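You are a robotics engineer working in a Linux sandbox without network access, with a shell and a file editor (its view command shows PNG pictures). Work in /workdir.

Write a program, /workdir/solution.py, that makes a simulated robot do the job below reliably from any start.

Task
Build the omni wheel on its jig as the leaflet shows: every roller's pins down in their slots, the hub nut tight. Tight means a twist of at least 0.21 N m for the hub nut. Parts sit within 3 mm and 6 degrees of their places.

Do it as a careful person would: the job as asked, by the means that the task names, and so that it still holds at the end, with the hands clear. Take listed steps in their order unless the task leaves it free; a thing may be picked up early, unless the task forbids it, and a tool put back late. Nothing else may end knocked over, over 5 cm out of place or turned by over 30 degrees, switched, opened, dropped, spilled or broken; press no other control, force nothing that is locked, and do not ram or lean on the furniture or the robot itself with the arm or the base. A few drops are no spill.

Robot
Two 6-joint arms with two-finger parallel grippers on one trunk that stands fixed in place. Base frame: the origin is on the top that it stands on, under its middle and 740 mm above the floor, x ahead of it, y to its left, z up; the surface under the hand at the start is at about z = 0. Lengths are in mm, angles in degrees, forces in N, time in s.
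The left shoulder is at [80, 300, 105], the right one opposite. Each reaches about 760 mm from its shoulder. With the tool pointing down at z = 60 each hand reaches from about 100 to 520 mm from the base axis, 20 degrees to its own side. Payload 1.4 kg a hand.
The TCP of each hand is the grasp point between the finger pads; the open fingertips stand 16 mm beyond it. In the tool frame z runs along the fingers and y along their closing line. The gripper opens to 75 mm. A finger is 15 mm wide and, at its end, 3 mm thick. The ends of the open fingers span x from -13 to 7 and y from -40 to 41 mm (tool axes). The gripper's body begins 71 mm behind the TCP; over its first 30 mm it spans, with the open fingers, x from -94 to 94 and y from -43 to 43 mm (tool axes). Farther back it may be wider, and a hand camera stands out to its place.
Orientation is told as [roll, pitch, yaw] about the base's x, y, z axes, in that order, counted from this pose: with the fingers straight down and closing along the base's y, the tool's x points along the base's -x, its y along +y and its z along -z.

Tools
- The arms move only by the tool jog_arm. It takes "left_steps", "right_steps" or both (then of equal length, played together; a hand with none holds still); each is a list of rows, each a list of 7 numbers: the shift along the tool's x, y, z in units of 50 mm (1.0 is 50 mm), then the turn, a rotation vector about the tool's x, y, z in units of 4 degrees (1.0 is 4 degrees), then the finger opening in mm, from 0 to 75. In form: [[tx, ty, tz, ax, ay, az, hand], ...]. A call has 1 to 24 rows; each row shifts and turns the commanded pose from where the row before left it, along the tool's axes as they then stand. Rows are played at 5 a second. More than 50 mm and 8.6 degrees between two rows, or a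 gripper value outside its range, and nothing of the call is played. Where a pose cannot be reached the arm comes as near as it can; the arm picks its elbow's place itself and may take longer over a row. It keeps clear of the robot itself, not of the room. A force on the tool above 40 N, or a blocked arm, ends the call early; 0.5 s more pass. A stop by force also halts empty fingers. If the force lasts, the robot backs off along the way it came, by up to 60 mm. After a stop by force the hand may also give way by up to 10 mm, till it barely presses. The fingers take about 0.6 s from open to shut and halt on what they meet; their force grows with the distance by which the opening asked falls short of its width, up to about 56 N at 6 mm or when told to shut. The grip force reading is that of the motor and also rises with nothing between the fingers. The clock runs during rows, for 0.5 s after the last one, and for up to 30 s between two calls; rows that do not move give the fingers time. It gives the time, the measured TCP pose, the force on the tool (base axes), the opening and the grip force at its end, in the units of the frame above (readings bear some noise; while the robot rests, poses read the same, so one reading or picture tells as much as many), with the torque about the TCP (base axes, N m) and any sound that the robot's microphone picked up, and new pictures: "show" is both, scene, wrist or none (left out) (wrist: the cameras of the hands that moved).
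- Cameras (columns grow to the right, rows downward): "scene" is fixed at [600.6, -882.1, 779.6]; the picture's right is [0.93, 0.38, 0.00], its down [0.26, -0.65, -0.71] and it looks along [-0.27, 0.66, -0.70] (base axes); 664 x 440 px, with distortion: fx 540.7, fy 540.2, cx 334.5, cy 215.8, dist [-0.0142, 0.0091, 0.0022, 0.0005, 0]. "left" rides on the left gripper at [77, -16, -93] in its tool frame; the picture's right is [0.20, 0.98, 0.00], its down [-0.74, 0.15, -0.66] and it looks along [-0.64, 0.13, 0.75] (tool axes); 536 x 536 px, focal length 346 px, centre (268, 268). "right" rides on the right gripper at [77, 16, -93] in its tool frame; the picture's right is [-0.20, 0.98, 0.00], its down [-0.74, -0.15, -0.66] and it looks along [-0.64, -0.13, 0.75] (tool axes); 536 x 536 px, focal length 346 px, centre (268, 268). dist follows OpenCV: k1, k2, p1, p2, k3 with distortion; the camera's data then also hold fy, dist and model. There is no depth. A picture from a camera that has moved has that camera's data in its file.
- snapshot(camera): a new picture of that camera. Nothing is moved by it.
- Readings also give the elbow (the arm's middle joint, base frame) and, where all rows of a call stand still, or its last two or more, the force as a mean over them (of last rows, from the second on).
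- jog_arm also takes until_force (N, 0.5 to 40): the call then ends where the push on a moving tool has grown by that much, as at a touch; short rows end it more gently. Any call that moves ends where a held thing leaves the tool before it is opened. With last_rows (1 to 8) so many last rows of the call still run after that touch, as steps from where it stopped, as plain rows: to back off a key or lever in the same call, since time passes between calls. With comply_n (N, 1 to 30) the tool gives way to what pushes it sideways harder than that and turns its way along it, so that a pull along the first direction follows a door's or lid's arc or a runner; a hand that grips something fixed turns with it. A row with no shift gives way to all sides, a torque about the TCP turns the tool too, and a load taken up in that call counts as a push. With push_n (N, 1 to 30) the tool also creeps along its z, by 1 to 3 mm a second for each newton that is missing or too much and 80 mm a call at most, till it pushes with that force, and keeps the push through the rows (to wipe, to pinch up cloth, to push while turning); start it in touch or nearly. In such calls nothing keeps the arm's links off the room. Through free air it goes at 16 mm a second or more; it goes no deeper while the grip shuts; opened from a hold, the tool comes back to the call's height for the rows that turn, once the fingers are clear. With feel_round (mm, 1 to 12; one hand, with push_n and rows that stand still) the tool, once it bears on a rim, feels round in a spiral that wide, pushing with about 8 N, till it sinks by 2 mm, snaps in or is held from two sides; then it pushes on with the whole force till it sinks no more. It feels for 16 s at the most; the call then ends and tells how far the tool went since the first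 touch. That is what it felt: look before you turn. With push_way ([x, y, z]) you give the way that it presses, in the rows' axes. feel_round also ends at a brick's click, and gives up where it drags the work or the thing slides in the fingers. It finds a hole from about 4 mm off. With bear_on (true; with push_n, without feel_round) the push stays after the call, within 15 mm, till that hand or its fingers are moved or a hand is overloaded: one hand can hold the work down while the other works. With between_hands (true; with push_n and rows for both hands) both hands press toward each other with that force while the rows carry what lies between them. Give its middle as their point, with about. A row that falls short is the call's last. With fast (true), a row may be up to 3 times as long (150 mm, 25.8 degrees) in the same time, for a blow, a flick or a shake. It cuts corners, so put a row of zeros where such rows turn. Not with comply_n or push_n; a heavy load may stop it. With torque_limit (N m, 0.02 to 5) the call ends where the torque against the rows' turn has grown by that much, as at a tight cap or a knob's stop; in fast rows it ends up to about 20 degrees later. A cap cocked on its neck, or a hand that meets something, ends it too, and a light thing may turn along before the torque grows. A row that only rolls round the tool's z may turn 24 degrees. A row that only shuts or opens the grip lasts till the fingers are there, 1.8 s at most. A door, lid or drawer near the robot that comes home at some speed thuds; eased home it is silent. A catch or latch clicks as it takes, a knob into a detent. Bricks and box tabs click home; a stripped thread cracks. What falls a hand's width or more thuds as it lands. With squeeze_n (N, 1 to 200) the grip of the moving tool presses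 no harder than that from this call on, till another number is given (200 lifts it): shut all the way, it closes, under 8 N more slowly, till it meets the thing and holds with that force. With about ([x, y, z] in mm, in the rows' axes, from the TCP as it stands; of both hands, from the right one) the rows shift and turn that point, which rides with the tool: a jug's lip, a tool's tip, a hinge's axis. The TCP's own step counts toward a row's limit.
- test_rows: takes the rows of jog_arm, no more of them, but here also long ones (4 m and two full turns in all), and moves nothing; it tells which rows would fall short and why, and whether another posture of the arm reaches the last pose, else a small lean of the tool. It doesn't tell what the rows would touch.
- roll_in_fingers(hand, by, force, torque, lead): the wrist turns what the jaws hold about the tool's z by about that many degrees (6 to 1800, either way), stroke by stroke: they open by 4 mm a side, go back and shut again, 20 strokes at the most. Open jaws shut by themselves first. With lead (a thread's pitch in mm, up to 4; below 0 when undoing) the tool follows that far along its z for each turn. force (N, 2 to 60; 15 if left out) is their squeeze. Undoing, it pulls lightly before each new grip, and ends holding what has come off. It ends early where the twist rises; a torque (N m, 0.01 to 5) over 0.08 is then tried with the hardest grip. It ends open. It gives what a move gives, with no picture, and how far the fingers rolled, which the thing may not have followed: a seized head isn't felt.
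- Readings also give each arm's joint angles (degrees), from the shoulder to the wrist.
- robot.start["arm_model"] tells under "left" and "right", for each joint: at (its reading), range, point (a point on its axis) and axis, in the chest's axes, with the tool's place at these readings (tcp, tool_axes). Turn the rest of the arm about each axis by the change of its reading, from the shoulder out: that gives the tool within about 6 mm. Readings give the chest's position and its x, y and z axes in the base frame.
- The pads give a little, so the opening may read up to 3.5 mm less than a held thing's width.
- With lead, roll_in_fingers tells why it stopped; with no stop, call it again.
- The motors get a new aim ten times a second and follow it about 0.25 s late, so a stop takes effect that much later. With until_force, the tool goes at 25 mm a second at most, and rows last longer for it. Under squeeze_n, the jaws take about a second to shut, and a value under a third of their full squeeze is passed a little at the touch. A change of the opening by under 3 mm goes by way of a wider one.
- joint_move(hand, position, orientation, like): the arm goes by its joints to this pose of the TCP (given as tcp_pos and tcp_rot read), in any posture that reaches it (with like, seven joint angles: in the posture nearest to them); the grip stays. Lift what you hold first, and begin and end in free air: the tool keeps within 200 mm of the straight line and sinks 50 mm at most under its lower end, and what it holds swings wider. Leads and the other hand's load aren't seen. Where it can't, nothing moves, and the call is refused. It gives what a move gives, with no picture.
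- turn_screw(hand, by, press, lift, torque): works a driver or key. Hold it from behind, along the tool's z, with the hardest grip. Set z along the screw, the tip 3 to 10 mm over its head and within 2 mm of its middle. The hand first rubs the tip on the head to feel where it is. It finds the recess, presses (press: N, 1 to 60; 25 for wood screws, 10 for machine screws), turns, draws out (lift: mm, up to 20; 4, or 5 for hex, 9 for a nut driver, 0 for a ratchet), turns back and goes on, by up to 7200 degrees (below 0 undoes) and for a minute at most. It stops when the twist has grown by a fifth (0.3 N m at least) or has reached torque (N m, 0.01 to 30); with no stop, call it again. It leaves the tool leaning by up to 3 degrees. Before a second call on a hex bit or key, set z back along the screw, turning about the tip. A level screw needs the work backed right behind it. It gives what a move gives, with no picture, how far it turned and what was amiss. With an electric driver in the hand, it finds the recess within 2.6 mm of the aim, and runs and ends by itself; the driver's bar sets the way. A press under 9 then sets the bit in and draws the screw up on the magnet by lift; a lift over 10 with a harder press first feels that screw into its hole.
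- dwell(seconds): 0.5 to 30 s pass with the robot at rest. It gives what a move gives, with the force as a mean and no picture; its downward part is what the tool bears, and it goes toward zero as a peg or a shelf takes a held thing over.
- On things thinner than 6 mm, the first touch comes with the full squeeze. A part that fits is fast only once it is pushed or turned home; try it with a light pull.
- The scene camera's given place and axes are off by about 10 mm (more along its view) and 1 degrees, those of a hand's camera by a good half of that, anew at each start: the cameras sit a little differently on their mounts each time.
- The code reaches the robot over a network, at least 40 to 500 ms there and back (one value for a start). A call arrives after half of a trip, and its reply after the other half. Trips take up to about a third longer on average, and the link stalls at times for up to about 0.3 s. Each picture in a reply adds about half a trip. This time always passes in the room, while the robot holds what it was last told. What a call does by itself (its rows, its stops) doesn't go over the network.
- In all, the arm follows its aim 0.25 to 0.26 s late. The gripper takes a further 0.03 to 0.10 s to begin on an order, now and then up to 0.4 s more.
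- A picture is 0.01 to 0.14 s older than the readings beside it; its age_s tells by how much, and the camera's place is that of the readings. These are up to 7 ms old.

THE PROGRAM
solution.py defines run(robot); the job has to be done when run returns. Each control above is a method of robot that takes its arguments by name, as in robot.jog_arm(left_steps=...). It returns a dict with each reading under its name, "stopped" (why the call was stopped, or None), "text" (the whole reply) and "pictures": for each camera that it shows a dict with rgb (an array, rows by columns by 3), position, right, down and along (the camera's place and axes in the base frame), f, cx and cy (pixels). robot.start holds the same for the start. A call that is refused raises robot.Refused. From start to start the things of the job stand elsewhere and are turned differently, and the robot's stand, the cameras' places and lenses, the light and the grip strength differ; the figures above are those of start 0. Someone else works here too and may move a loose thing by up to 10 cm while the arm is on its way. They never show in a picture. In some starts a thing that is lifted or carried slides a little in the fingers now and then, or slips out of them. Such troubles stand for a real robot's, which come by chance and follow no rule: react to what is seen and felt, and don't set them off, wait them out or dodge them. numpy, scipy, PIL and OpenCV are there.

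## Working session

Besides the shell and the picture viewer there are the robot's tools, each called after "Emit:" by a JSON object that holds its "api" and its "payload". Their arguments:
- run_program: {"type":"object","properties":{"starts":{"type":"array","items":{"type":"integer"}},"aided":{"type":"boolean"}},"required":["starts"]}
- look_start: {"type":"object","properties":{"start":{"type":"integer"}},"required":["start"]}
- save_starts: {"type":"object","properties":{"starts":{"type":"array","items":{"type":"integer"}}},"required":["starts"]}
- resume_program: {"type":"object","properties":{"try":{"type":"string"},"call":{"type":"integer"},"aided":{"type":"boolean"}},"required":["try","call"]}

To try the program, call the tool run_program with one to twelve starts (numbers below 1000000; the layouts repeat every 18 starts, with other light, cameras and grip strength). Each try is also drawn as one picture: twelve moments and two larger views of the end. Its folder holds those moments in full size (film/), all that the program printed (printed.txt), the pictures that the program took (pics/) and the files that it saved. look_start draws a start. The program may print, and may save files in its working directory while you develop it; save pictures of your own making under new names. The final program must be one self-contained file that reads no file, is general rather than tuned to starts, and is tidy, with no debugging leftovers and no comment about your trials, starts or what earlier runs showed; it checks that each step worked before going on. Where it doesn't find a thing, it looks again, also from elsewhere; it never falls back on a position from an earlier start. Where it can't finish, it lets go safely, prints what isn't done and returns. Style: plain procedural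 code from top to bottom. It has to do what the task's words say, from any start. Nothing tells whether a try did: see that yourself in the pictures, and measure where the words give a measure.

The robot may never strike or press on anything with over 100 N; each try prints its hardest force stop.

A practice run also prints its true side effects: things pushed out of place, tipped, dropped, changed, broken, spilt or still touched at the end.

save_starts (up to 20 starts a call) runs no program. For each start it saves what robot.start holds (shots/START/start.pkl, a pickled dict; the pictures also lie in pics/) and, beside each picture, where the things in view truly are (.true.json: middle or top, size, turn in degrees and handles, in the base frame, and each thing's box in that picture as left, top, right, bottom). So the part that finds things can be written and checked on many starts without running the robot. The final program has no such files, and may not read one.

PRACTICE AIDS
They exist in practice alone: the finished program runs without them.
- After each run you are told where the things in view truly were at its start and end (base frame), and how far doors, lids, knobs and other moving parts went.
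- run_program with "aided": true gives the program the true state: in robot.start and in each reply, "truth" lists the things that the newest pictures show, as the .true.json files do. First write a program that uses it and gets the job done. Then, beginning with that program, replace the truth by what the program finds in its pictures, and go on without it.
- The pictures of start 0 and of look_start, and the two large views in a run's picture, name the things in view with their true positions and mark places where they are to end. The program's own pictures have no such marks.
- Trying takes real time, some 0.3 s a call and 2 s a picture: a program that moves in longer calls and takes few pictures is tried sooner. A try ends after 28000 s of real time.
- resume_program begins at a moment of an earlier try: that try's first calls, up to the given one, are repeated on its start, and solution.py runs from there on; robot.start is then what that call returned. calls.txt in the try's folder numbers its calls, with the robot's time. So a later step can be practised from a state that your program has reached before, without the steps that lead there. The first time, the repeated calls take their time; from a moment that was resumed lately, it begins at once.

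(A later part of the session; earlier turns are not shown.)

```bash
cd /workdir; cat src/a_base.py src/b_space.py
```

```text
"""Builds the omni wheel: five rollers, middle plate, five rollers, cover plate, hub nut.

Lengths are in mm and angles in degrees. A pose is a 4x4 matrix, a posture six joint angles.
"""
import cv2
import numpy as np
from scipy.optimize import least_squares, linear_sum_assignment
from scipy.spatial.transform import Rotation

ARM = {}      # for each hand: posture, motor aims, calibration, what it holds
WORLD = {}    # where the things were last seen


# ---------------------------------------------------------------- poses

def turn(axis, degrees):
    """Rotation about x, y or z (0, 1, 2)."""
    angle = np.radians(degrees)
    pose = np.zeros(np.shape(angle) + (4, 4)) + np.eye(4)
    i, j = (axis + 1) % 3, (axis + 2) % 3
    pose[..., i, i] = pose[..., j, j] = np.cos(angle)
    pose[..., j, i] = np.sin(angle)
    pose[..., i, j] = -np.sin(angle)
    return pose


def shift(x, y, z):
    pose = np.zeros(np.broadcast(x, y, z).shape + (4, 4)) + np.eye(4)
    pose[..., 0, 3], pose[..., 1, 3], pose[..., 2, 3] = x, y, z
    return pose


def inverse(pose):
    return np.linalg.inv(pose)


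def carry(pose, points):
    """The points of a frame, seen from outside of it."""
    return points @ np.swapaxes(pose[..., :3, :3], -1, -2) + pose[..., None, :3, 3]


def to_step(pose):
    """A pose as shift and rotation vector."""
    return np.r_[pose[:3, 3], Rotation.from_matrix(pose[:3, :3]).as_rotvec(degrees=True)]


def from_step(step):
    pose = shift(*step[:3])
    pose[:3, :3] = Rotation.from_rotvec(step[3:], degrees=True).as_matrix()
    return pose


def heading(pose):
    return np.degrees(np.arctan2(pose[1, 0], pose[0, 0]))


def level(pose, z):
    """The pose laid flat at this height."""
    return shift(pose[0, 3], pose[1, 3], z) @ turn(2, heading(pose))


def lean(pose):
    return np.degrees(np.arccos(np.clip(pose[..., 2, 2], -1, 1)))


def apart(a, b):
    """Level distance between two poses."""
    return np.linalg.norm((a - b)[..., :2, 3], axis=-1)


def grid(*values):
    """All combinations of the values, as flat arrays."""
    return [a.ravel().astype(float) for a in np.meshgrid(*values, indexing='ij')]


def unit(vectors):
    return vectors / np.maximum(np.linalg.norm(vectors, axis=-1, keepdims=True), 1e-9)


def ring(radius, count):
    angle = np.arange(count) * 2 * np.pi / count
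    return radius * np.c_[np.cos(angle), np.sin(angle)]


def at_height(points, z):
    return np.c_[points, np.full(len(points), float(z))]


# ---------------------------------------------------------------- the parts

ROLLER_CIRCLE = 48.8      # from the shaft to a roller's axis
RIM = 58.6                # outer radius of the spoke plates
JIG_TOP = 41.0
HUB_FACE = 55.0           # top of the hub's spokes above the bench
MIDDLE_FACE = 22.9        # top of the middle plate's spokes above its underside
COVER_TOP = 19.6
SHAFT_STEP = 95.0         # where the plain shaft ends and the thread begins
SHAFT_TOP = 116.0
NUT_RADIUS, NUT_HEIGHT = 15.0, 15.0
BARREL, BARREL_END, BARREL_HALF = 11.0, 8.65, 16.5
PIN_DEPTH = 4.0           # a seated roller's axis below the face with the slots
IN_HOLDER = 16.0          # a roller's axis above the bench in its holder

PLACES = {'hub': np.eye(4), 'middle': shift(0, 0, HUB_FACE) @ turn(2, 36),
          'cover': shift(0, 0, HUB_FACE + MIDDLE_FACE) @ turn(2, 36), 'nut': shift(0, 0, HUB_FACE + MIDDLE_FACE + COVER_TOP)}


def star(slots):
    """Outline of five spokes with their heads. The gaps for the rollers lie at 0, 72, ... degrees."""
    spoke = turn(2, 36)[:2, :2]
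    half = [spoke @ [15.5, -3.85], spoke @ [47.9, -3.85], [41, 17.3]]
    if slots:
        half += [[45.9, 17.3], [45.9, 22.9], [51.7, 22.9], [51.7, 17.3]]
    half = np.array(half + [RIM * turn(2, a)[:2, 0] for a in (17.2, 26.6)])
    mirror = spoke @ np.diag([1, -1]) @ spoke.T
    one = np.vstack([[16, 0], half, RIM * spoke[:, 0], half[::-1] @ mirror])
    return np.vstack([one @ turn(2, 72 * k)[:2, :2].T for k in range(5)])


# Each shape is a stack of prisms: outline, from z, to z, and the edges that show
# (b: bottom, t: top, u: upright corners, s: the sides of a round one, h: rim of a hole).
SHAPES = {
    'hub': [(star(False), 41.15, 49.5, 'b'), (star(True), 49.5, HUB_FACE, 'tu'),
            (ring(6, 24), HUB_FACE, SHAFT_STEP, 's'), (ring(4, 24), SHAFT_STEP, SHAFT_TOP, '')],
    'middle': [(star(False) @ turn(2, 36)[:2, :2].T, 0, 8.5, 'btu'), (star(False), 8.5, 17.4, 'b'),
               (star(True), 17.4, MIDDLE_FACE, 'tu'), (ring(13, 48), MIDDLE_FACE, 31.3, 'ts'),
               (ring(6.28, 24), 31.3, 31.3, 'h')],
    'cover': [(star(False), 0, 8.3, 'btu'), (ring(17.4, 48), 8.3, COVER_TOP, 'ts'),
              (ring(6.27, 24), COVER_TOP, COVER_TOP, 'h')],
    'nut': [(ring(NUT_RADIUS, 48), 4.0, NUT_HEIGHT, 'bts'), (ring(4.1, 24), NUT_HEIGHT, NUT_HEIGHT, 'h')],
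}


# ---------------------------------------------------------------- the arms

HANDS = ('left', 'right')
OTHER = {'left': 'right', 'right': 'left'}
BASE = {'left': (60, 300), 'right': (60, -300)}
LIMITS = {'left': np.array([[-173, -88, 20, -88, -88, -118], [148, 118, 175, 88, 88, 118]]),
          'right': np.array([[-148, -88, 20, -88, -88, -118], [173, 118, 175, 88, 88, 118]])}
DOWN = turn(1, 180)       # fingers down, closing along y
FINGERTIP = 16.0


def links(hand, posture):
    """Frames of the upper arm, the forearm, the wrist and the tool."""
    q = np.moveaxis(np.asarray(posture, float), -1, 0)
    upper = shift(*BASE[hand], 105) @ turn(2, q[0]) @ shift(20, 0, 0) @ turn(1, q[1])
    fore = upper @ shift(0, 0, 264) @ turn(1, q[2])
    wrist = fore @ shift(-60, 0, 245) @ turn(1, q[3])
    return upper, fore, wrist, wrist @ shift(0, 0, 74) @ turn(0, q[4]) @ turn(2, q[5]) @ shift(44, 0, 166.3)


def tool_at(hand, posture):
    return links(hand, posture)[3]


def posture_for(hand, pose):
    """Joint angles, elbow up, that bring the tool to this pose; NaN where it is too far."""
    centre = (pose @ np.array([-44, 0, -166.3, 1]))[..., :3] - [*BASE[hand], 105]
    swing = np.arctan2(centre[..., 1], centre[..., 0])
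    rest = turn(2, -np.degrees(swing)) @ pose
    pitch = np.arctan2(rest[..., 0, 2], rest[..., 2, 2]) % (2 * np.pi)
    out = np.hypot(centre[..., 0], centre[..., 1]) - 20 - 74 * np.sin(pitch)
    up = centre[..., 2] - 74 * np.cos(pitch)
    fore = np.hypot(60, 245)
    with np.errstate(invalid='ignore'):
        bend = np.arccos((out ** 2 + up ** 2 - 264 ** 2 - fore ** 2) / (2 * 264 * fore))
    shoulder = np.arctan2(out, up) - np.arctan2(fore * np.sin(bend), 264 + fore * np.cos(bend))
    elbow = bend + np.arctan2(60, 245)
    return np.degrees(np.stack([swing, shoulder, elbow, pitch - shoulder - elbow,
                                -np.arcsin(np.clip(rest[..., 1, 2], -1, 1)),
                                np.arctan2(rest[..., 1, 0], rest[..., 1, 1])], -1))


def slack(hand, posture):
    """Degrees left to the nearest joint limit; below zero where the arm cannot get there."""
    motors = posture - ARM[hand]['offset']
    return np.nan_to_num(np.minimum(motors - LIMITS[hand][0], LIMITS[hand][1] - motors).min(-1), nan=-99)


def posture_now(hand):
    return ARM[hand]['motors'] + ARM[hand]['offset']


def tool_now(hand):
    return tool_at(hand, posture_now(hand))


def azimuth(hand, point):
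    return np.degrees(np.arctan2(point[1] - BASE[hand][1], point[0] - BASE[hand][0]))


# ---------------------------------------------------------------- what is in the way

def solid(pose, half, is_round=False, pad=0.0):
    """A box, or a cylinder along z, with these half sizes and a padding."""
    return pose, np.array(half, float), is_round, pad


def post(pose, radius, z0, z1):
    return solid(pose @ shift(0, 0, (z0 + z1) / 2), (radius, radius, (z1 - z0) / 2), True)


def roller_solid(pose):
    return solid(pose @ turn(1, 90), (BARREL - 0.5, BARREL - 0.5, BARREL_HALF + 2), True)


def star_solids(pose, z0, z1):
    out = []
    for angle in range(36, 360, 72):
        spoke = pose @ turn(2, angle) @ shift(0, 0, (z0 + z1) / 2)
        out.append(solid(spoke @ shift(25, 0, 0), (25, 4, (z1 - z0) / 2)))
        out.append(solid(spoke @ shift(51, 0, 0), (7, 15, (z1 - z0) / 2)))
    return out


def loose_solids(kind, pose):
    if kind == 'roller':
        return [roller_solid(pose)]
    if kind == 'nut':
        return [post(pose, NUT_RADIUS, 0, NUT_HEIGHT)]
    if kind == 'middle':
        return [post(pose, RIM, 0, MIDDLE_FACE), post(pose, 13, 0, 31.3)]
    return [post(pose, RIM, 0, 8.3), post(pose, 17.4, 0, COVER_TOP)]


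def wheel_solids():
    wheel, stage = WORLD['wheel'], WORLD['stage']
    out = [post(wheel, 68, 0, 8), post(wheel, 27, 0, 41), post(wheel, 6, 0, SHAFT_STEP), post(wheel, 4, 0, SHAFT_TOP)]
    face = wheel @ shift(0, 0, HUB_FACE)
    if stage == 'hub':
        out += star_solids(face, -14, 0) + [post(face, 16, -14, 0)]
    else:
        out += [post(face, RIM + 1, -14, 8.5), post(face, 13, 0, 31.3)]
        out += star_solids(face @ turn(2, 36), 8.5, MIDDLE_FACE)
    if stage == 'cover':
        out += loose_solids('cover', face @ shift(0, 0, MIDDLE_FACE))
    return out + [roller_solid(wheel @ seat(layer, k)) for layer, k in WORLD['seated']]


def seat(layer, k):
    """Place of a roller on the wheel: x along its axis, y towards the shaft."""
    z = HUB_FACE - PIN_DEPTH + layer * MIDDLE_FACE
    return turn(2, 72 * k + 36 * layer) @ shift(ROLLER_CIRCLE, 0, z) @ turn(2, 90)


def room_solids():
    """The camera mast, the arms' feet, the leaflet and the wall behind it."""
    out = [post(shift(8, 0, 0), 47, 0, 45), post(shift(10, 0, 0), 32, 0, 110),
           post(shift(13, 0, 98) @ turn(1, -18.9), 20, 0, 500), solid(shift(-115, 0, 630), (60, 75, 75))]
    for hand in HANDS:
        out += [post(shift(*BASE[hand], 0), 48, 0, 100), solid(shift(*BASE[hand], 8), (38, 102, 10))]
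    leaflet = WORLD['leaflet']
    if leaflet is not None:
        out += [solid(leaflet @ shift(0, 0, 0) @ turn(0, -27) @ shift(0, 30, 150), (210, 30, 150), pad=12),
                solid(leaflet @ shift(0, 150, 130), (210, 45, 135), pad=12),
                solid(leaflet @ shift(0, 400, 400), (1500, 200, 600))]
    return out


def arm_solids(hand, posture):
    centres, radii = arm_spheres(hand, posture)
    balls = [solid(shift(*c), (0, 0, 0), pad=r + 10) for c, r in zip(centres, radii) if r > 15]
    return balls + [solid(tool_at(hand, posture) @ shift(-42, 0, -42), (54, 60, 60), pad=10)]


def standing_solids(but=None):
    """All that stands on the bench, but for one loose thing."""
    out = room_solids() + (wheel_solids() if WORLD['wheel'] is not None else [])
    for cradle in WORLD['cradles']:
        out.append(solid(cradle @ shift(0, 0, 1.5), (26, 24, 1.5)))
        out += [solid(cradle @ shift(x, 0, 7), (2.5, 24, 7)) for x in (-20, 20)]
    for thing in WORLD['loose']:
        if thing is not but:
            out += loose_solids(thing['kind'], thing['pose'])
    return out


def obstacles(hand):
    """All that this hand has to keep clear of."""
    return standing_solids() + arm_solids(OTHER[hand], posture_now(OTHER[hand]))


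def arm_spheres(hand, posture):
    """Centres and radii of spheres that cover the arm and the gripper's body."""
    rim = [(x, y, -76, 6) for x in (-90, -65, -40, -15, 5) for y in (-40, 0, 40)]
    side = 16 if hand == 'right' else -16
    local = ([(0, 0, z, 42) for z in (100, 150, 200)],
             [(0, 0, 0, 50)] + [(-55, 0, z, 42) for z in (30, 80, 135, 190, 245)],
             [(0, 0, 60, 45), (-70, 0, 65, 42)],
             rim + [(-44, 0, -125, 42), (-80, 0, -100, 22), (-44, 28, -98, 20), (-44, -28, -98, 20),
                    (0, 0, -98, 20), (40, side / 2, -98, 12), (82, side, -99, 21)])
    centres = [carry(frame, np.array(part, float)[:, :3]) for frame, part in zip(links(hand, posture), local)]
    return np.concatenate(centres, -2), np.array([s[3] for part in local for s in part], float)


def finger_points(opening):
    """Points on the two fingers, in the tool's frame."""
    z, across, outer, side = grid([16, 11, 5, -3, -12, -25, -40, -56], [0, 0.3, 0.65, 1], [0, 1], [-1, 1])
    thick = np.interp(z, [-57, -12, 16], [26, 7.5, 2.7]) * (1 - 0.6 * across)
    far = -5.5 - 0.89 * np.maximum(14 - z, 0)
    return np.c_[7 + across * (far - 7), side * (opening / 2 + outer * thick), z]


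def load_points(hand):
    """Points on what the hand holds, in the tool's frame."""
    held = ARM[hand]['held']
    if held is None:
        return np.zeros((0, 3))
    if held['kind'] == 'roller':
        points = np.vstack([at_height(ring(10, 6), z) for z in (-20, 0, 20)])[:, ::-1]
    elif held['kind'] == 'nut':
        points = at_height(ring(NUT_RADIUS, 8), 0)
    else:
        points = np.vstack([at_height(ring(r, n), 0) for r, n in ((RIM, 24), (40, 16), (20, 8))])
    return carry(held['pose'], points)


def distances(centres, radii, solids):
    """For each set of spheres its distance from the bench and from each solid, up to 60 mm."""
    out = np.full((len(centres), len(solids) + 1), 60.0)
    out[:, 0] = np.minimum((centres[..., 2] - radii).min(1), 60)
    low, high = (centres - radii[:, None]).min(1), (centres + radii[:, None]).max(1)
    for j, (pose, half, is_round, pad) in enumerate(solids):
        size = np.abs(pose[:3, :3]) @ half + pad + 30
        near = ((low < pose[:3, 3] + size) & (high > pose[:3, 3] - size)).all(1)
        if near.any():
            local = np.abs((centres[near] - pose[:3, 3]) @ pose[:3, :3])
            if is_round:
                local[..., 0], local[..., 1] = np.hypot(local[..., 0], local[..., 1]), 0
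            beyond = local - half
            signed = np.linalg.norm(np.maximum(beyond, 0), axis=-1) + np.minimum(beyond.max(-1), 0)
            out[near, j + 1] = np.minimum((signed - radii).min(1) - pad, 60)
    return out


def gaps(hand, postures, opening, solids, loaded=False):
    """Distances of the arm, and of the fingers with their load, from the bench and each solid."""
    points = np.vstack([finger_points(opening), load_points(hand)]) if loaded else finger_points(opening)
    fingers = distances(carry(tool_at(hand, postures), points), np.zeros(len(points)), solids)
    return distances(*arm_spheres(hand, postures), solids), fingers


def way_is_free(hand, corners, opening, solids, margin):
    """Whether a path keeps the margin; at its ends it may be as close as it has to be."""
    path = np.vstack([np.linspace(a, b, int(np.abs(b - a).max() / 2.5) + 2) for a, b in zip(corners, corners[1:])])
    gap = np.hstack(gaps(hand, path, opening, solids, loaded=True))
    run = np.r_[0, np.cumsum(np.linalg.norm(np.diff(tool_at(hand, path)[:, :3, 3], axis=0), axis=1))][:, None]
    needed = np.minimum(gap[0] + np.clip(0.2 * run - 3, -1.5, 99), gap[-1] + np.clip(0.2 * (run[-1] - run) - 3, -1.5, 99))
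    margins = np.full(gap.shape[1], margin)
    margins[[0, len(solids) + 1]] += 25     # loose things may lie on the bench unseen
    return (gap >= np.minimum(needed, margins)).all()


def raised(hand, posture, height):
    """The posture with the shoulder drawn back until the tool is this high."""
    ladder = posture - np.outer(np.arange(0, 50, 1.5), [0, 1, 0, 0, 0, 0])
    return ladder[np.argmax(np.minimum(tool_at(hand, ladder)[:, 2, 3], height))]


def find_way(hand, goal, opening):
    """Corners of a free path from the present posture to the goal, or None."""
    start, solids = posture_now(hand), obstacles(hand)
    ways = [[start, goal]]
    for height in (110, 160, 200, 250):
        a, b = raised(hand, start, height), raised(hand, goal, height)
        ways += [[start, a, b, goal], [start, a, goal], [start, b, goal]]
    a, b = raised(hand, start, 190), raised(hand, goal, 190)
    for shoulder, elbow, wrist in ((-20, 115, 70), (-35, 125, 75), (-20, 90, 60), (-10, 60, 60), (-45, 100, 70)):
        for roll in (goal[5], start[5], 0, 90, -90):
            folded = [np.array([q[0], shoulder, elbow, wrist, 0, roll]) for q in (start, goal)]
            ways += [[start, a, *folded, b, goal], [start, *folded, b, goal], [start, a, *folded, goal]]
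    ways.sort(key=lambda way: (np.abs(np.diff(way, axis=0)) * [1, 1.3, 1, 1, 1, 0.6]).max(1).sum())
    for margin in (24, 14):
        for way in ways:
            if way_is_free(hand, way, opening, solids, margin):
                return way[1:]
    return None
```

```bash
cd /workdir; cat src/c_see.py
```

```text
# ---------------------------------------------------------------- pictures

def colour_gain(picture):
    """Gains that give the bench top its usual blue in this camera's pictures."""
    rgb = picture['rgb'].astype(np.float32)
    blue = (rgb[..., 2] - rgb[..., 0]) / (rgb.sum(2) + 30)
    return np.float32([78, 100, 125]) / np.median(rgb[blue > 0.6 * np.percentile(blue, 92)], 0)


def camera_pose(picture):
    pose = shift(*picture['position'])
    pose[:3, :3] = Rotation.from_matrix(np.c_[picture['right'], picture['down'], picture['along']]).as_matrix()
    return pose


def make_view(picture, gain, pose, hand=None):
    """A picture with its camera and with maps of the colours that matter, each from 0 to 1."""
    rgb = cv2.GaussianBlur(picture['rgb'].astype(np.float32) * gain, (0, 0), 0.6)
    red, green, blue = cv2.split(rgb)
    total = red + green + blue + 15
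    bench = np.clip(((blue - red) / total - 0.04) / 0.06, 0, 1)
    orange = np.clip(((red - green) / total - 0.12) / 0.1, 0, 1) * (red - green > 1.25 * (green - blue))
    brass = np.clip(((green - blue) / total - 0.08) / 0.08, 0, 1) * (red - green < 1.25 * (green - blue)) * (red > green)
    shade = total / np.median(total[bench > 0.9]) if (bench > 0.9).mean() > 0.05 else total / 330
    return {'pose': pose, 'hand': hand, 'size': np.array(red.shape[::-1]),
            'focal': np.array([picture['f'], picture.get('fy', picture['f'])]),
            'middle': np.array([picture['cx'], picture['cy']]) - 0.5, 'dist': picture.get('dist', np.zeros(5)),
            'tones': 255 * (rgb / 255) ** 0.7, 'warmth': red - blue, 'bench': bench, 'orange': orange, 'brass': brass,
            'dark': np.clip((0.75 - shade) / 0.2, 0, 1) * (1 - brass),
            'light': np.clip((shade - 0.8) / 0.3, 0, 1) * (1 - bench) * (1 - orange),
            'hidden': np.zeros(red.shape, np.uint8)}


def project(view, points):
    """Pixels of points in the base frame; far outside for those that the camera does not face."""
    local = (points - view['pose'][:3, 3]) @ view['pose'][:3, :3]
    x, y = np.moveaxis(local[..., :2] / np.maximum(local[..., 2:], 1), -1, 0)
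    k1, k2, p1, p2, k3 = view['dist']
    r2 = np.minimum(x * x + y * y, 1.5)
    radial = 1 + r2 * (k1 + r2 * (k2 + r2 * k3))
    bent = np.stack([x * radial + 2 * p1 * x * y + p2 * (r2 + 2 * x * x),
                     y * radial + 2 * p2 * x * y + p1 * (r2 + 2 * y * y)], -1)
    return np.where(local[..., 2:] > 5, np.clip(bent * view['focal'] + view['middle'], -3000, 3000), -3000)


def ray_to(view, pixel, z):
    """The point at this height that a pixel shows."""
    (fx, fy), (cx, cy) = view['focal'], view['middle']
    flat = cv2.undistortPoints(np.array([[pixel]], float), np.array([[fx, 0, cx], [0, fy, cy], [0, 0, 1]]),
                               np.array(view['dist'], float))[0, 0]
    ray, eye = view['pose'][:3, :3] @ [*flat, 1], view['pose'][:3, 3]
    return eye + ray * (z - eye[2]) / min(ray[2], -1e-3)


def sample(image, pixels, outside=0.0):
    pixels = np.atleast_3d(pixels) if pixels.ndim == 3 else pixels[None]
    return cv2.remap(image, np.float32(pixels), None, cv2.INTER_LINEAR, borderValue=outside)


def in_sight(view, points, border=4):
    """Which points lie in the picture and not behind the robot."""
    pixels = project(view, points)
    inside = ((pixels > border) & (pixels < view['size'] - 1 - border)).all(-1)
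    if len(points):
        in_front = carry(inverse(view['tool']), points)[:, 0] > 8.5 if view['hand'] else False
        inside &= in_front | (sample(view['hidden'], pixels)[0] == 0)
    return inside


def behind(eye, points, solids):
    """Which points are inside one of these solids, or hidden from the eye by one."""
    reach = np.linalg.norm(eye - points, axis=1, keepdims=True)
    rays = points[:, None] + unit(eye - points)[:, None] * np.minimum(np.arange(0, 500, 12.0), reach - 30)[..., None]
    return distances(rays, np.zeros(rays.shape[1]), solids)[:, 1:].min(1) < 4


def scene_view(picture):
    """The view of the fixed camera with the robot masked."""
    view = make_view(picture, WORLD['gain'], WORLD['scene_fix'] @ camera_pose(picture))
    balls = [(shift(13, 0, 98) @ turn(1, -18.9) @ [0, 0, z, 1], 22) for z in range(0, 500, 20)]
    balls += [((8, 0, 25), 50), ((10, 0, 70), 35), ((-115, 0, 630), 75)]
    for hand in HANDS:
        balls += list(zip(*arm_spheres(hand, posture_now(hand)))) + [((*BASE[hand], z), 50) for z in (30, 90, 150)]
        balls += [(point, 8) for point in carry(tool_now(hand), finger_points(ARM[hand]['opening']))]
    for centre, radius in balls:
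        centre = np.array(centre[:3], float)
        size = max(radius + 4, 14) * view['focal'][0] / max((centre - view['pose'][:3, 3]) @ view['pose'][:3, 2], 100)
        cv2.circle(view['hidden'], tuple(np.int32(project(view, centre[None])[0]).tolist()), int(size + 1), 1, -1)
    return view


# ---------------------------------------------------------------- fitting outlines

def edge_offsets(image, pixels, normals, span):
    """How far along each normal the nearest strong edge lies, and where there is one.

    In a picture of one channel only edges count at which it falls along the normal.
    """
    steps = np.arange(-span - 1, span + 1.01, 0.5)
    along = normals[:, ::-1] * [-1, 1]
    profile = sum(cv2.remap(image, np.float32((pixels + k * along)[:, None] + normals[:, None] * steps[:, None]),
                            None, cv2.INTER_CUBIC, borderMode=cv2.BORDER_REPLICATE) for k in (-1, 0, 1)) / 3
    change = profile[:, :-2] - profile[:, 2:]
    slope = np.linalg.norm(change, axis=2) if image.ndim == 3 else np.maximum(change, 0)
    peak = (slope[:, 1:-1] >= slope[:, 2:]) & (slope[:, 1:-1] > slope[:, :-2])
    best = np.argmax(peak * np.sqrt(slope[:, 1:-1]) * np.exp(-(steps[2:-2] / span) ** 2), 1)
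    rows = np.arange(len(pixels))
    a, b, c = (slope[rows, best + k] for k in range(3))
    return steps[2:-2][best] + 0.25 * (a - c) / np.minimum(a - 2 * b + c, -1e-6), peak[rows, best] & (b > 5)


def drawn(view, pose, outline):
    """The outline's points that can be seen: in its own frame, as pixels, and their normals in the picture."""
    points, tangents = outline(pose)
    seen = in_sight(view, carry(pose, points))
    points, tangents = points[seen], tangents[seen]
    pixels = project(view, carry(pose, points))
    along = project(view, carry(pose, points + 0.2 * tangents)) - pixels
    return points, pixels, unit(along[:, ::-1] * [1, -1])


def fit(view, image, outline, guess, sigma, spans, start=None):
    """Moves a pose till its outline lies on the picture's edges.

    sigma tells how far it may stray from the guess (mm, degrees). Returns the pose and the
    share of the outline that found its edge.
    """
    pose, share = guess if start is None else start, 0.0
    for span in spans:
        points, pixels, normals = drawn(view, pose, outline)
        if len(points) < 12:
            return pose, 0.0
        offsets, found = edge_offsets(image, pixels, normals, span)
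        targets, scale = pixels + normals * offsets[:, None], max(0.35, span / 5)
        for _ in range(4):
            trials = np.array([pose] + [pose @ from_step(0.05 * e) for e in np.eye(6)])
            misses = ((project(view, carry(trials, points)) - targets) * normals).sum(-1)
            miss, jacobian = misses[0], (misses[1:] - misses[0]) / 0.05
            weight = found / (scale ** 2 + miss ** 2) * min(1, 60 / len(points))
            pull = to_step(inverse(guess) @ pose) / np.square(sigma)
            pose = pose @ from_step(-np.linalg.solve((jacobian * weight) @ jacobian.T + np.diag(1 / np.square(sigma)),
                                                     (jacobian * weight) @ miss + pull))
        share = np.mean(found & (np.abs(miss) < 0.9))
    return pose, share


def slide(view, outline, pose, reach, yaws=(0,)):
    """Shifts a pose across the picture, by up to so many pixels, to where most edges run its way."""
    dx, dy = (cv2.Sobel(view['tones'], -1, *order) / 8 for order in ((1, 0), (0, 1)))
    maps = np.array([cv2.GaussianBlur(np.minimum(np.linalg.norm(dx * np.cos(a) + dy * np.sin(a), axis=2), 10), (0, 0), 1.5)
                     for a in np.arange(6, dtype=np.float32) * np.pi / 6])
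    maps = np.pad(maps - maps.mean(0), ((0, 0), (reach, reach), (reach, reach)))
    eye, best = view['pose'][:3, 3], (-np.inf, pose)
    for yaw, farther in zip(*grid(yaws, (-0.03, 0, 0.03) if reach > 12 else (0,))):
        trial = shift(*farther * (pose[:3, 3] - eye)) @ pose @ turn(2, yaw)
        points, pixels, normals = drawn(view, trial, outline)
        if len(points) < 12:
            continue
        kinds = np.round(np.arctan2(normals[:, 1], normals[:, 0]) / np.pi * 6).astype(int) % 6
        marks = list(zip(kinds, np.round(pixels).astype(int)))[::len(points) // 250 + 1]
        score = sum(maps[k, y:y + 2 * reach + 1, x:x + 2 * reach + 1] for k, (x, y) in marks) / len(marks)
        if score.max() > best[0]:
            move = np.array(np.unravel_index(score.argmax(), score.shape))[::-1] - reach
            depth = (carry(trial, points).mean(0) - eye) @ view['pose'][:3, 2]
            best = score.max(), shift(*view['pose'][:3, :2] @ (move * depth / view['focal'])) @ trial
    return best[1]


def shape_edges(kind):
    """Points and tangents along the fixed edges of a shape, and a bitmap of each of its prisms."""
    if kind not in WORLD['edges']:
        lines, bitmaps = [], []
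        for corners, z0, z1, shown in SHAPES[kind]:
            after = np.roll(corners, -1, 0)
            sharp = np.maximum(np.hypot(*corners.T), np.hypot(*after.T)) > (20 if 'u' in shown or len(corners) > 48 else 0)
            for letters, z in (('b', z0), ('th', z1)):
                if set(letters) & set(shown):
                    lines += list(zip(at_height(corners[sharp], z), at_height(after[sharp], z)))
            if 'u' in shown:
                bend = (unit(after - corners) * unit(corners - np.roll(corners, 1, 0))).sum(1) < 0.8
                lines += list(zip(at_height(corners[bend & sharp], z0), at_height(corners[bend & sharp], z1)))
            bitmap = cv2.fillPoly(np.zeros((640, 640), np.uint8), [np.int32(corners * 5 + 320.5)], 1)
            bitmaps.append((cv2.erode(bitmap, np.ones((3, 3), np.uint8)), z0, z1))
        points = [np.linspace(a, b, int(np.linalg.norm(b - a) / 1.8) + 3)[1:-1] for a, b in lines]
        tangents = [np.tile(unit(b - a), (len(p), 1)) for (a, b), p in zip(lines, points)]
        WORLD['edges'][kind] = np.vstack(points), np.vstack(tangents), bitmaps
    return WORLD['edges'][kind]


def unhidden(kind, points, eye):
    """Which points the eye sees past the shape; all in the shape's frame."""
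    seen, rays = np.ones(len(points), bool), eye - points
    for bitmap, z0, z1 in shape_edges(kind)[2]:
        if z1 > z0:
            part = (np.linspace(z0 + 0.15, z1 - 0.15, int(min(z1 - z0, 12)) + 3)[:, None] - points[:, 2]) / rays[:, 2]
            cell = np.clip((points[:, :2] + part[..., None] * rays[:, :2]) * 5 + 320.5, 0, 639).astype(int)
            seen &= ~((part > 0.001) & (bitmap[cell[..., 1], cell[..., 0]] > 0)).any(0)
    return seen


def shape_outline(view, kind, screens=()):
    """Gives for a pose the edges of a plate or the nut that neither it, rollers nor the screens hide."""
    covered = cv2.dilate(view['orange'], np.ones((7, 7), np.uint8))

    def outline(pose):
        eye = (inverse(pose) @ view['pose'])[:3, 3]
        points, tangents, _ = shape_edges(kind)
        for corners, z0, z1, shown in SHAPES[kind]:
            if 's' in shown:
                radius = corners[0, 0]
                angle, side, z = np.arctan2(eye[1], eye[0]), *grid((-1, 1), np.arange(z0 + 1.5, z1 - 1, 1.5))
                angle = angle + side * np.arccos(min(radius / np.hypot(*eye[:2]), 1))
                points = np.vstack([points, np.c_[radius * np.cos(angle), radius * np.sin(angle), z]])
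                tangents = np.vstack([tangents, np.tile([0, 0, 1], (len(z), 1))])
        seen = unhidden(kind, points, eye)
        if kind != 'nut':
            seen &= sample(covered, project(view, carry(pose, points)))[0] < 0.5
        for other, place in screens:
            seen &= unhidden(other, carry(inverse(place) @ pose, points), (inverse(place) @ view['pose'])[:3, 3])
        return points[seen], tangents[seen]
    return outline


def roller_outline(view, bare=False):
    """Gives for a pose the outline of a roller's barrel; of a bare one also the underside of its near end."""
    def outline(pose):
        eye = (inverse(pose) @ view['pose'])[:3, 3]
        x = np.linspace(1.5 - BARREL_HALF, BARREL_HALF - 1.5, 22)
        slope = -2 * (BARREL - BARREL_END) * x / BARREL_HALF ** 2
        radius, facing = BARREL + slope * x / 2, np.arctan2(eye[2], eye[1])
        width = np.arccos(np.clip((radius + slope * (eye[0] - x)) / np.hypot(*eye[1:]), -1, 1))
        curves = [np.c_[x, radius * np.cos(facing + s * width), radius * np.sin(facing + s * width)] for s in (-1, 1)]
        for end, side in [(-1, 0), (1, 0)] + [(np.sign(eye[0]), np.pi)] * bool(bare and abs(eye[0]) > 2 * BARREL_HALF):
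            arc = facing + side + np.linspace(-1.1, 1.1, 14)
            curves.append(np.c_[np.full(14, end * BARREL_HALF), BARREL_END * np.cos(arc), BARREL_END * np.sin(arc)])
        points, tangents = np.vstack(curves), np.vstack([np.gradient(c, axis=0) for c in curves])
        outward = np.sign((np.cross(tangents, eye - points) * points).sum(1))
        return points, -unit(tangents) * outward[:, None]
    return outline


# ---------------------------------------------------------------- the hand cameras

FINGER_EDGES = np.array([[[7.1, 2.7, 16], [7.2, 7.5, -11.7]], [[7.2, 7.5, -11.7], [7.4, 26.3, -57.3]],
                         [[-5.6, -0.3, 13.9], [-51.2, 2.3, -37.4]]])


def find_eye(view, tool, opening):
    """Where the hand's camera really sits in the tool's frame, from the fingers in its picture."""
    ends = np.vstack([(FINGER_EDGES + [0, opening / 2, 0]) * [1, side, 1] for side in (-1, 1)])
    eye = inverse(tool) @ view['pose']
    points = carry(inverse(eye), np.vstack([np.linspace(a, b, 26)[3:-3] for a, b in ends]))
    tangents = np.repeat(unit(ends[:, 1] - ends[:, 0]), 20, 0) @ eye[:3, :3]
    dx, dy = (cv2.Sobel(view['tones'], -1, *order) / 8 for order in ((1, 0), (0, 1)))
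    strength = cv2.GaussianBlur(np.minimum(np.sqrt((dx ** 2 + dy ** 2).sum(2)), 14), (0, 0), 2)
    steps = np.arange(-15, 15.1, 1.25)
    trials = view['pose'] @ shift(*grid(steps, steps, steps))
    score = sample(strength, project(view, carry(trials, points))).mean(1)
    fits = [fit(view, view['tones'], lambda _: (points, tangents), view['pose'], [6, 6, 6, 0.4, 0.4, 0.4],
                (6, 4, 2, 2), trials[k]) for k in np.argsort(-score)[:16:4]]
    pose, share = max(fits, key=lambda f: f[1])
    return eye @ inverse(pose) @ view['pose'], share


def hand_view(picture, hand):
    """The view of a hand's camera, placed by the arm's posture, with its gripper masked."""
    arm, tool = ARM[hand], tool_now(hand)
    view = make_view(picture, arm['gain'], tool @ arm['eye'], hand)
    view['tool'] = tool
    tip = [[7.3, -0.5, 17], [7.3, 3, 17], [-6, -0.5, 15], [-6, 3, 15]]
    knee = [[7.3, -0.5, -12], [7.3, 7.8, -12], [-29, -0.5, -12], [-29, 7.8, -12]]
    root = [[7.3, -0.5, -62], [7.3, 29, -62], [-72, 2, -62], [-72, 29, -62]]
    hulls = [(np.array(part) + [0, arm['opening'] / 2, 0]) * [1, side, 1] for part in (tip + knee, knee + root) for side in (-1, 1)]
    hulls.append(np.stack(grid((-96, 12), (-60, 60), (-63, -90)), 1))
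    for hull in hulls:
        cv2.fillConvexPoly(view['hidden'], cv2.convexHull(np.int32(project(view, carry(tool, hull)))), 1)
    view['hidden'] = cv2.dilate(view['hidden'], np.ones((5, 5), np.uint8))
    return view


# ---------------------------------------------------------------- searching the bench

def match(view, centre, reach, step, marks, yaws):
    """Best places for a pattern of marks (map, height, points, weight) near a centre: (score, pose)."""
    pad = int(max(np.hypot(*mark[2].T).max() for mark in marks) / step) + 2
    count = int(reach / step)
    x, y = np.meshgrid(*(c + np.arange(-count - pad, count + pad + 1) * step for c in centre[:2]))
    score = np.zeros((len(yaws), 2 * count + 1, 2 * count + 1), np.float32)
    for name, z, points, weight in marks:
        signed = (2 * view[name] - 1) * (view['hidden'] == 0)
        top = sample(np.float32(signed), project(view, np.dstack([x, y, np.full(x.shape, z)])))
        for k, yaw in enumerate(yaws):
            cells = np.round(points @ turn(2, yaw)[:2, :2].T / step).astype(int) + pad
            kernel = np.zeros((2 * pad + 1, 2 * pad + 1), np.float32)
            np.add.at(kernel, (cells[:, 1], cells[:, 0]), weight / len(points))
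            score[k] += cv2.matchTemplate(top, kernel, cv2.TM_CCORR)
    best, found = score.max(0) / sum(abs(mark[3]) for mark in marks), []
    for _ in range(5):
        row, column = np.unravel_index(best.argmax(), best.shape)
        place = shift(x[row + pad, column + pad], y[row + pad, column + pad], 0)
        found.append((best.max(), place @ turn(2, yaws[score[:, row, column].argmax()])))
        cv2.circle(best, (int(column), int(row)), int(50 / step), -1, -1)
    return found


def plate_marks(kind):
    points = np.stack(grid(np.arange(-66, 67, 2), np.arange(-66, 67, 2)), 1)
    depth = np.array([cv2.pointPolygonTest(np.float32(star(False)), (x, y), True) for x, y in points])
    spokes, between = points[depth > 1], points[(depth < -4) & (np.hypot(*points.T) < 62)]
    if kind == 'hub':
        return [('dark', 52, spokes, 1), ('dark', 50, between, -0.7), ('bench', 8, ring(45, 40), -0.7),
                ('bench', 0, ring(88, 40), 0.3)]
    if kind == 'cover':
        return [('dark', 6, spokes, 1), ('bench', 4, between, 1)]
    return [('light', 20, spokes, 1), ('light', 8, spokes @ turn(2, 36)[:2, :2], 0.5), ('bench', 10, ring(76, 40), 1)]


def on_bench(view, poses, z):
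    """Which of these places are in reach and in plain sight, in front of the wall and the leaflet."""
    points = at_height(np.array([pose[:2, 3] for pose in poses]), z)
    near = np.min([np.linalg.norm(points[:, :2] - BASE[hand], axis=1) for hand in HANDS], 0) < 860
    return near & in_sight(view, points) & ~behind(view['pose'][:3, 3], points, room_solids())


def find_plates(view, kind, centre, reach):
    """Likely places of the hub or a plate, the best first."""
    step = 2.0 if view['hand'] else 3.0
    found = match(view, centre, reach, step, plate_marks(kind), np.arange(0, 72, 6))
    free = on_bench(view, [pose for _, pose in found], 50 if kind == 'hub' else 12)
    return [(score, pose) for (score, pose), ok in zip(found, free) if ok and score > (0.35 if view['hand'] else 0.55)]


def find_blobs(view, kind):
    """Places of orange or brass patches on the bench, each with its size in rollers or nuts."""
    colour, z, area = (view['orange'], IN_HOLDER, 700) if kind == 'roller' else (view['brass'], 10, 800)
    mask = cv2.morphologyEx(np.uint8(colour > 0.5), cv2.MORPH_CLOSE, np.ones((3, 3) if view['hand'] else (1, 1), np.uint8))
    _, _, stats, centres = cv2.connectedComponentsWithStats(mask, connectivity=4)
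    found = []
    for pixels, centre in zip(stats[1:, cv2.CC_STAT_AREA], centres[1:]):
        point = ray_to(view, centre, z)
        depth = (point - view['pose'][:3, 3]) @ view['pose'][:3, 2]
        size = pixels * (depth / view['focal'][0]) ** 2 / area
        around = sample(view['bench'], project(view, at_height(ring(55, 24) + point[:2], 0)), 0.5).mean()
        if pixels > 10 and 0.22 < size < (6 if kind == 'roller' else 2) and around > 0.15:
            found.append((size, shift(*point)))
    free = on_bench(view, [pose for _, pose in found], z) if found else []
    return [entry for entry, ok in zip(found, free) if ok]


def find_leaflet(view):
    """Score and pose of the leaflet: the middle of its front edge, y pointing to the wall."""
    blur = (2 * int(view['focal'][0] / 110) + 1,) * 2
    view['print'] = np.clip(cv2.blur(view['orange'], blur) * 5, 0, 1)
    view['ink'] = np.clip(cv2.blur(1 - np.maximum(view['light'], view['bench']), blur) * 2, 0, 1)
    view['paper'] = cv2.dilate(view['light'], np.ones((3, 3), np.uint8))
    row, gutters = np.linspace(-195, 195, 27), [-198, -100, 0, 198]
    marks = [('bench', -25, row, 2), ('paper', 8, row, 1), ('paper', 115, row, 1), ('paper', 250, row[13:], 0.5),
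             ('paper', 60, gutters, 0.7), ('paper', 175, gutters, 0.7), ('ink', 165, [-148, -50], 0.7),
             ('ink', 58, [-148, 48, 146], 1), ('print', 58, [48, 125, 170], 1.5), ('print', 170, [-50, 146], 1),
             ('print', 170, [-148, 48], -0.5), ('paper', 150, [-232, 232], -0.7), ('paper', 295, row, -0.5)]
    marks = [(name, max(z, 0), np.c_[x, np.full(len(x), 0.51 * z if z > 0 else z)], weight) for name, z, x, weight in marks]
    _, rough = match(view, (350, 0), 650, 9.0, marks, np.arange(0, 360, 4))[0]
    return match(view, rough[:2, 3], 40, 3.0, marks, heading(rough) + np.arange(-8, 9))[0]
```

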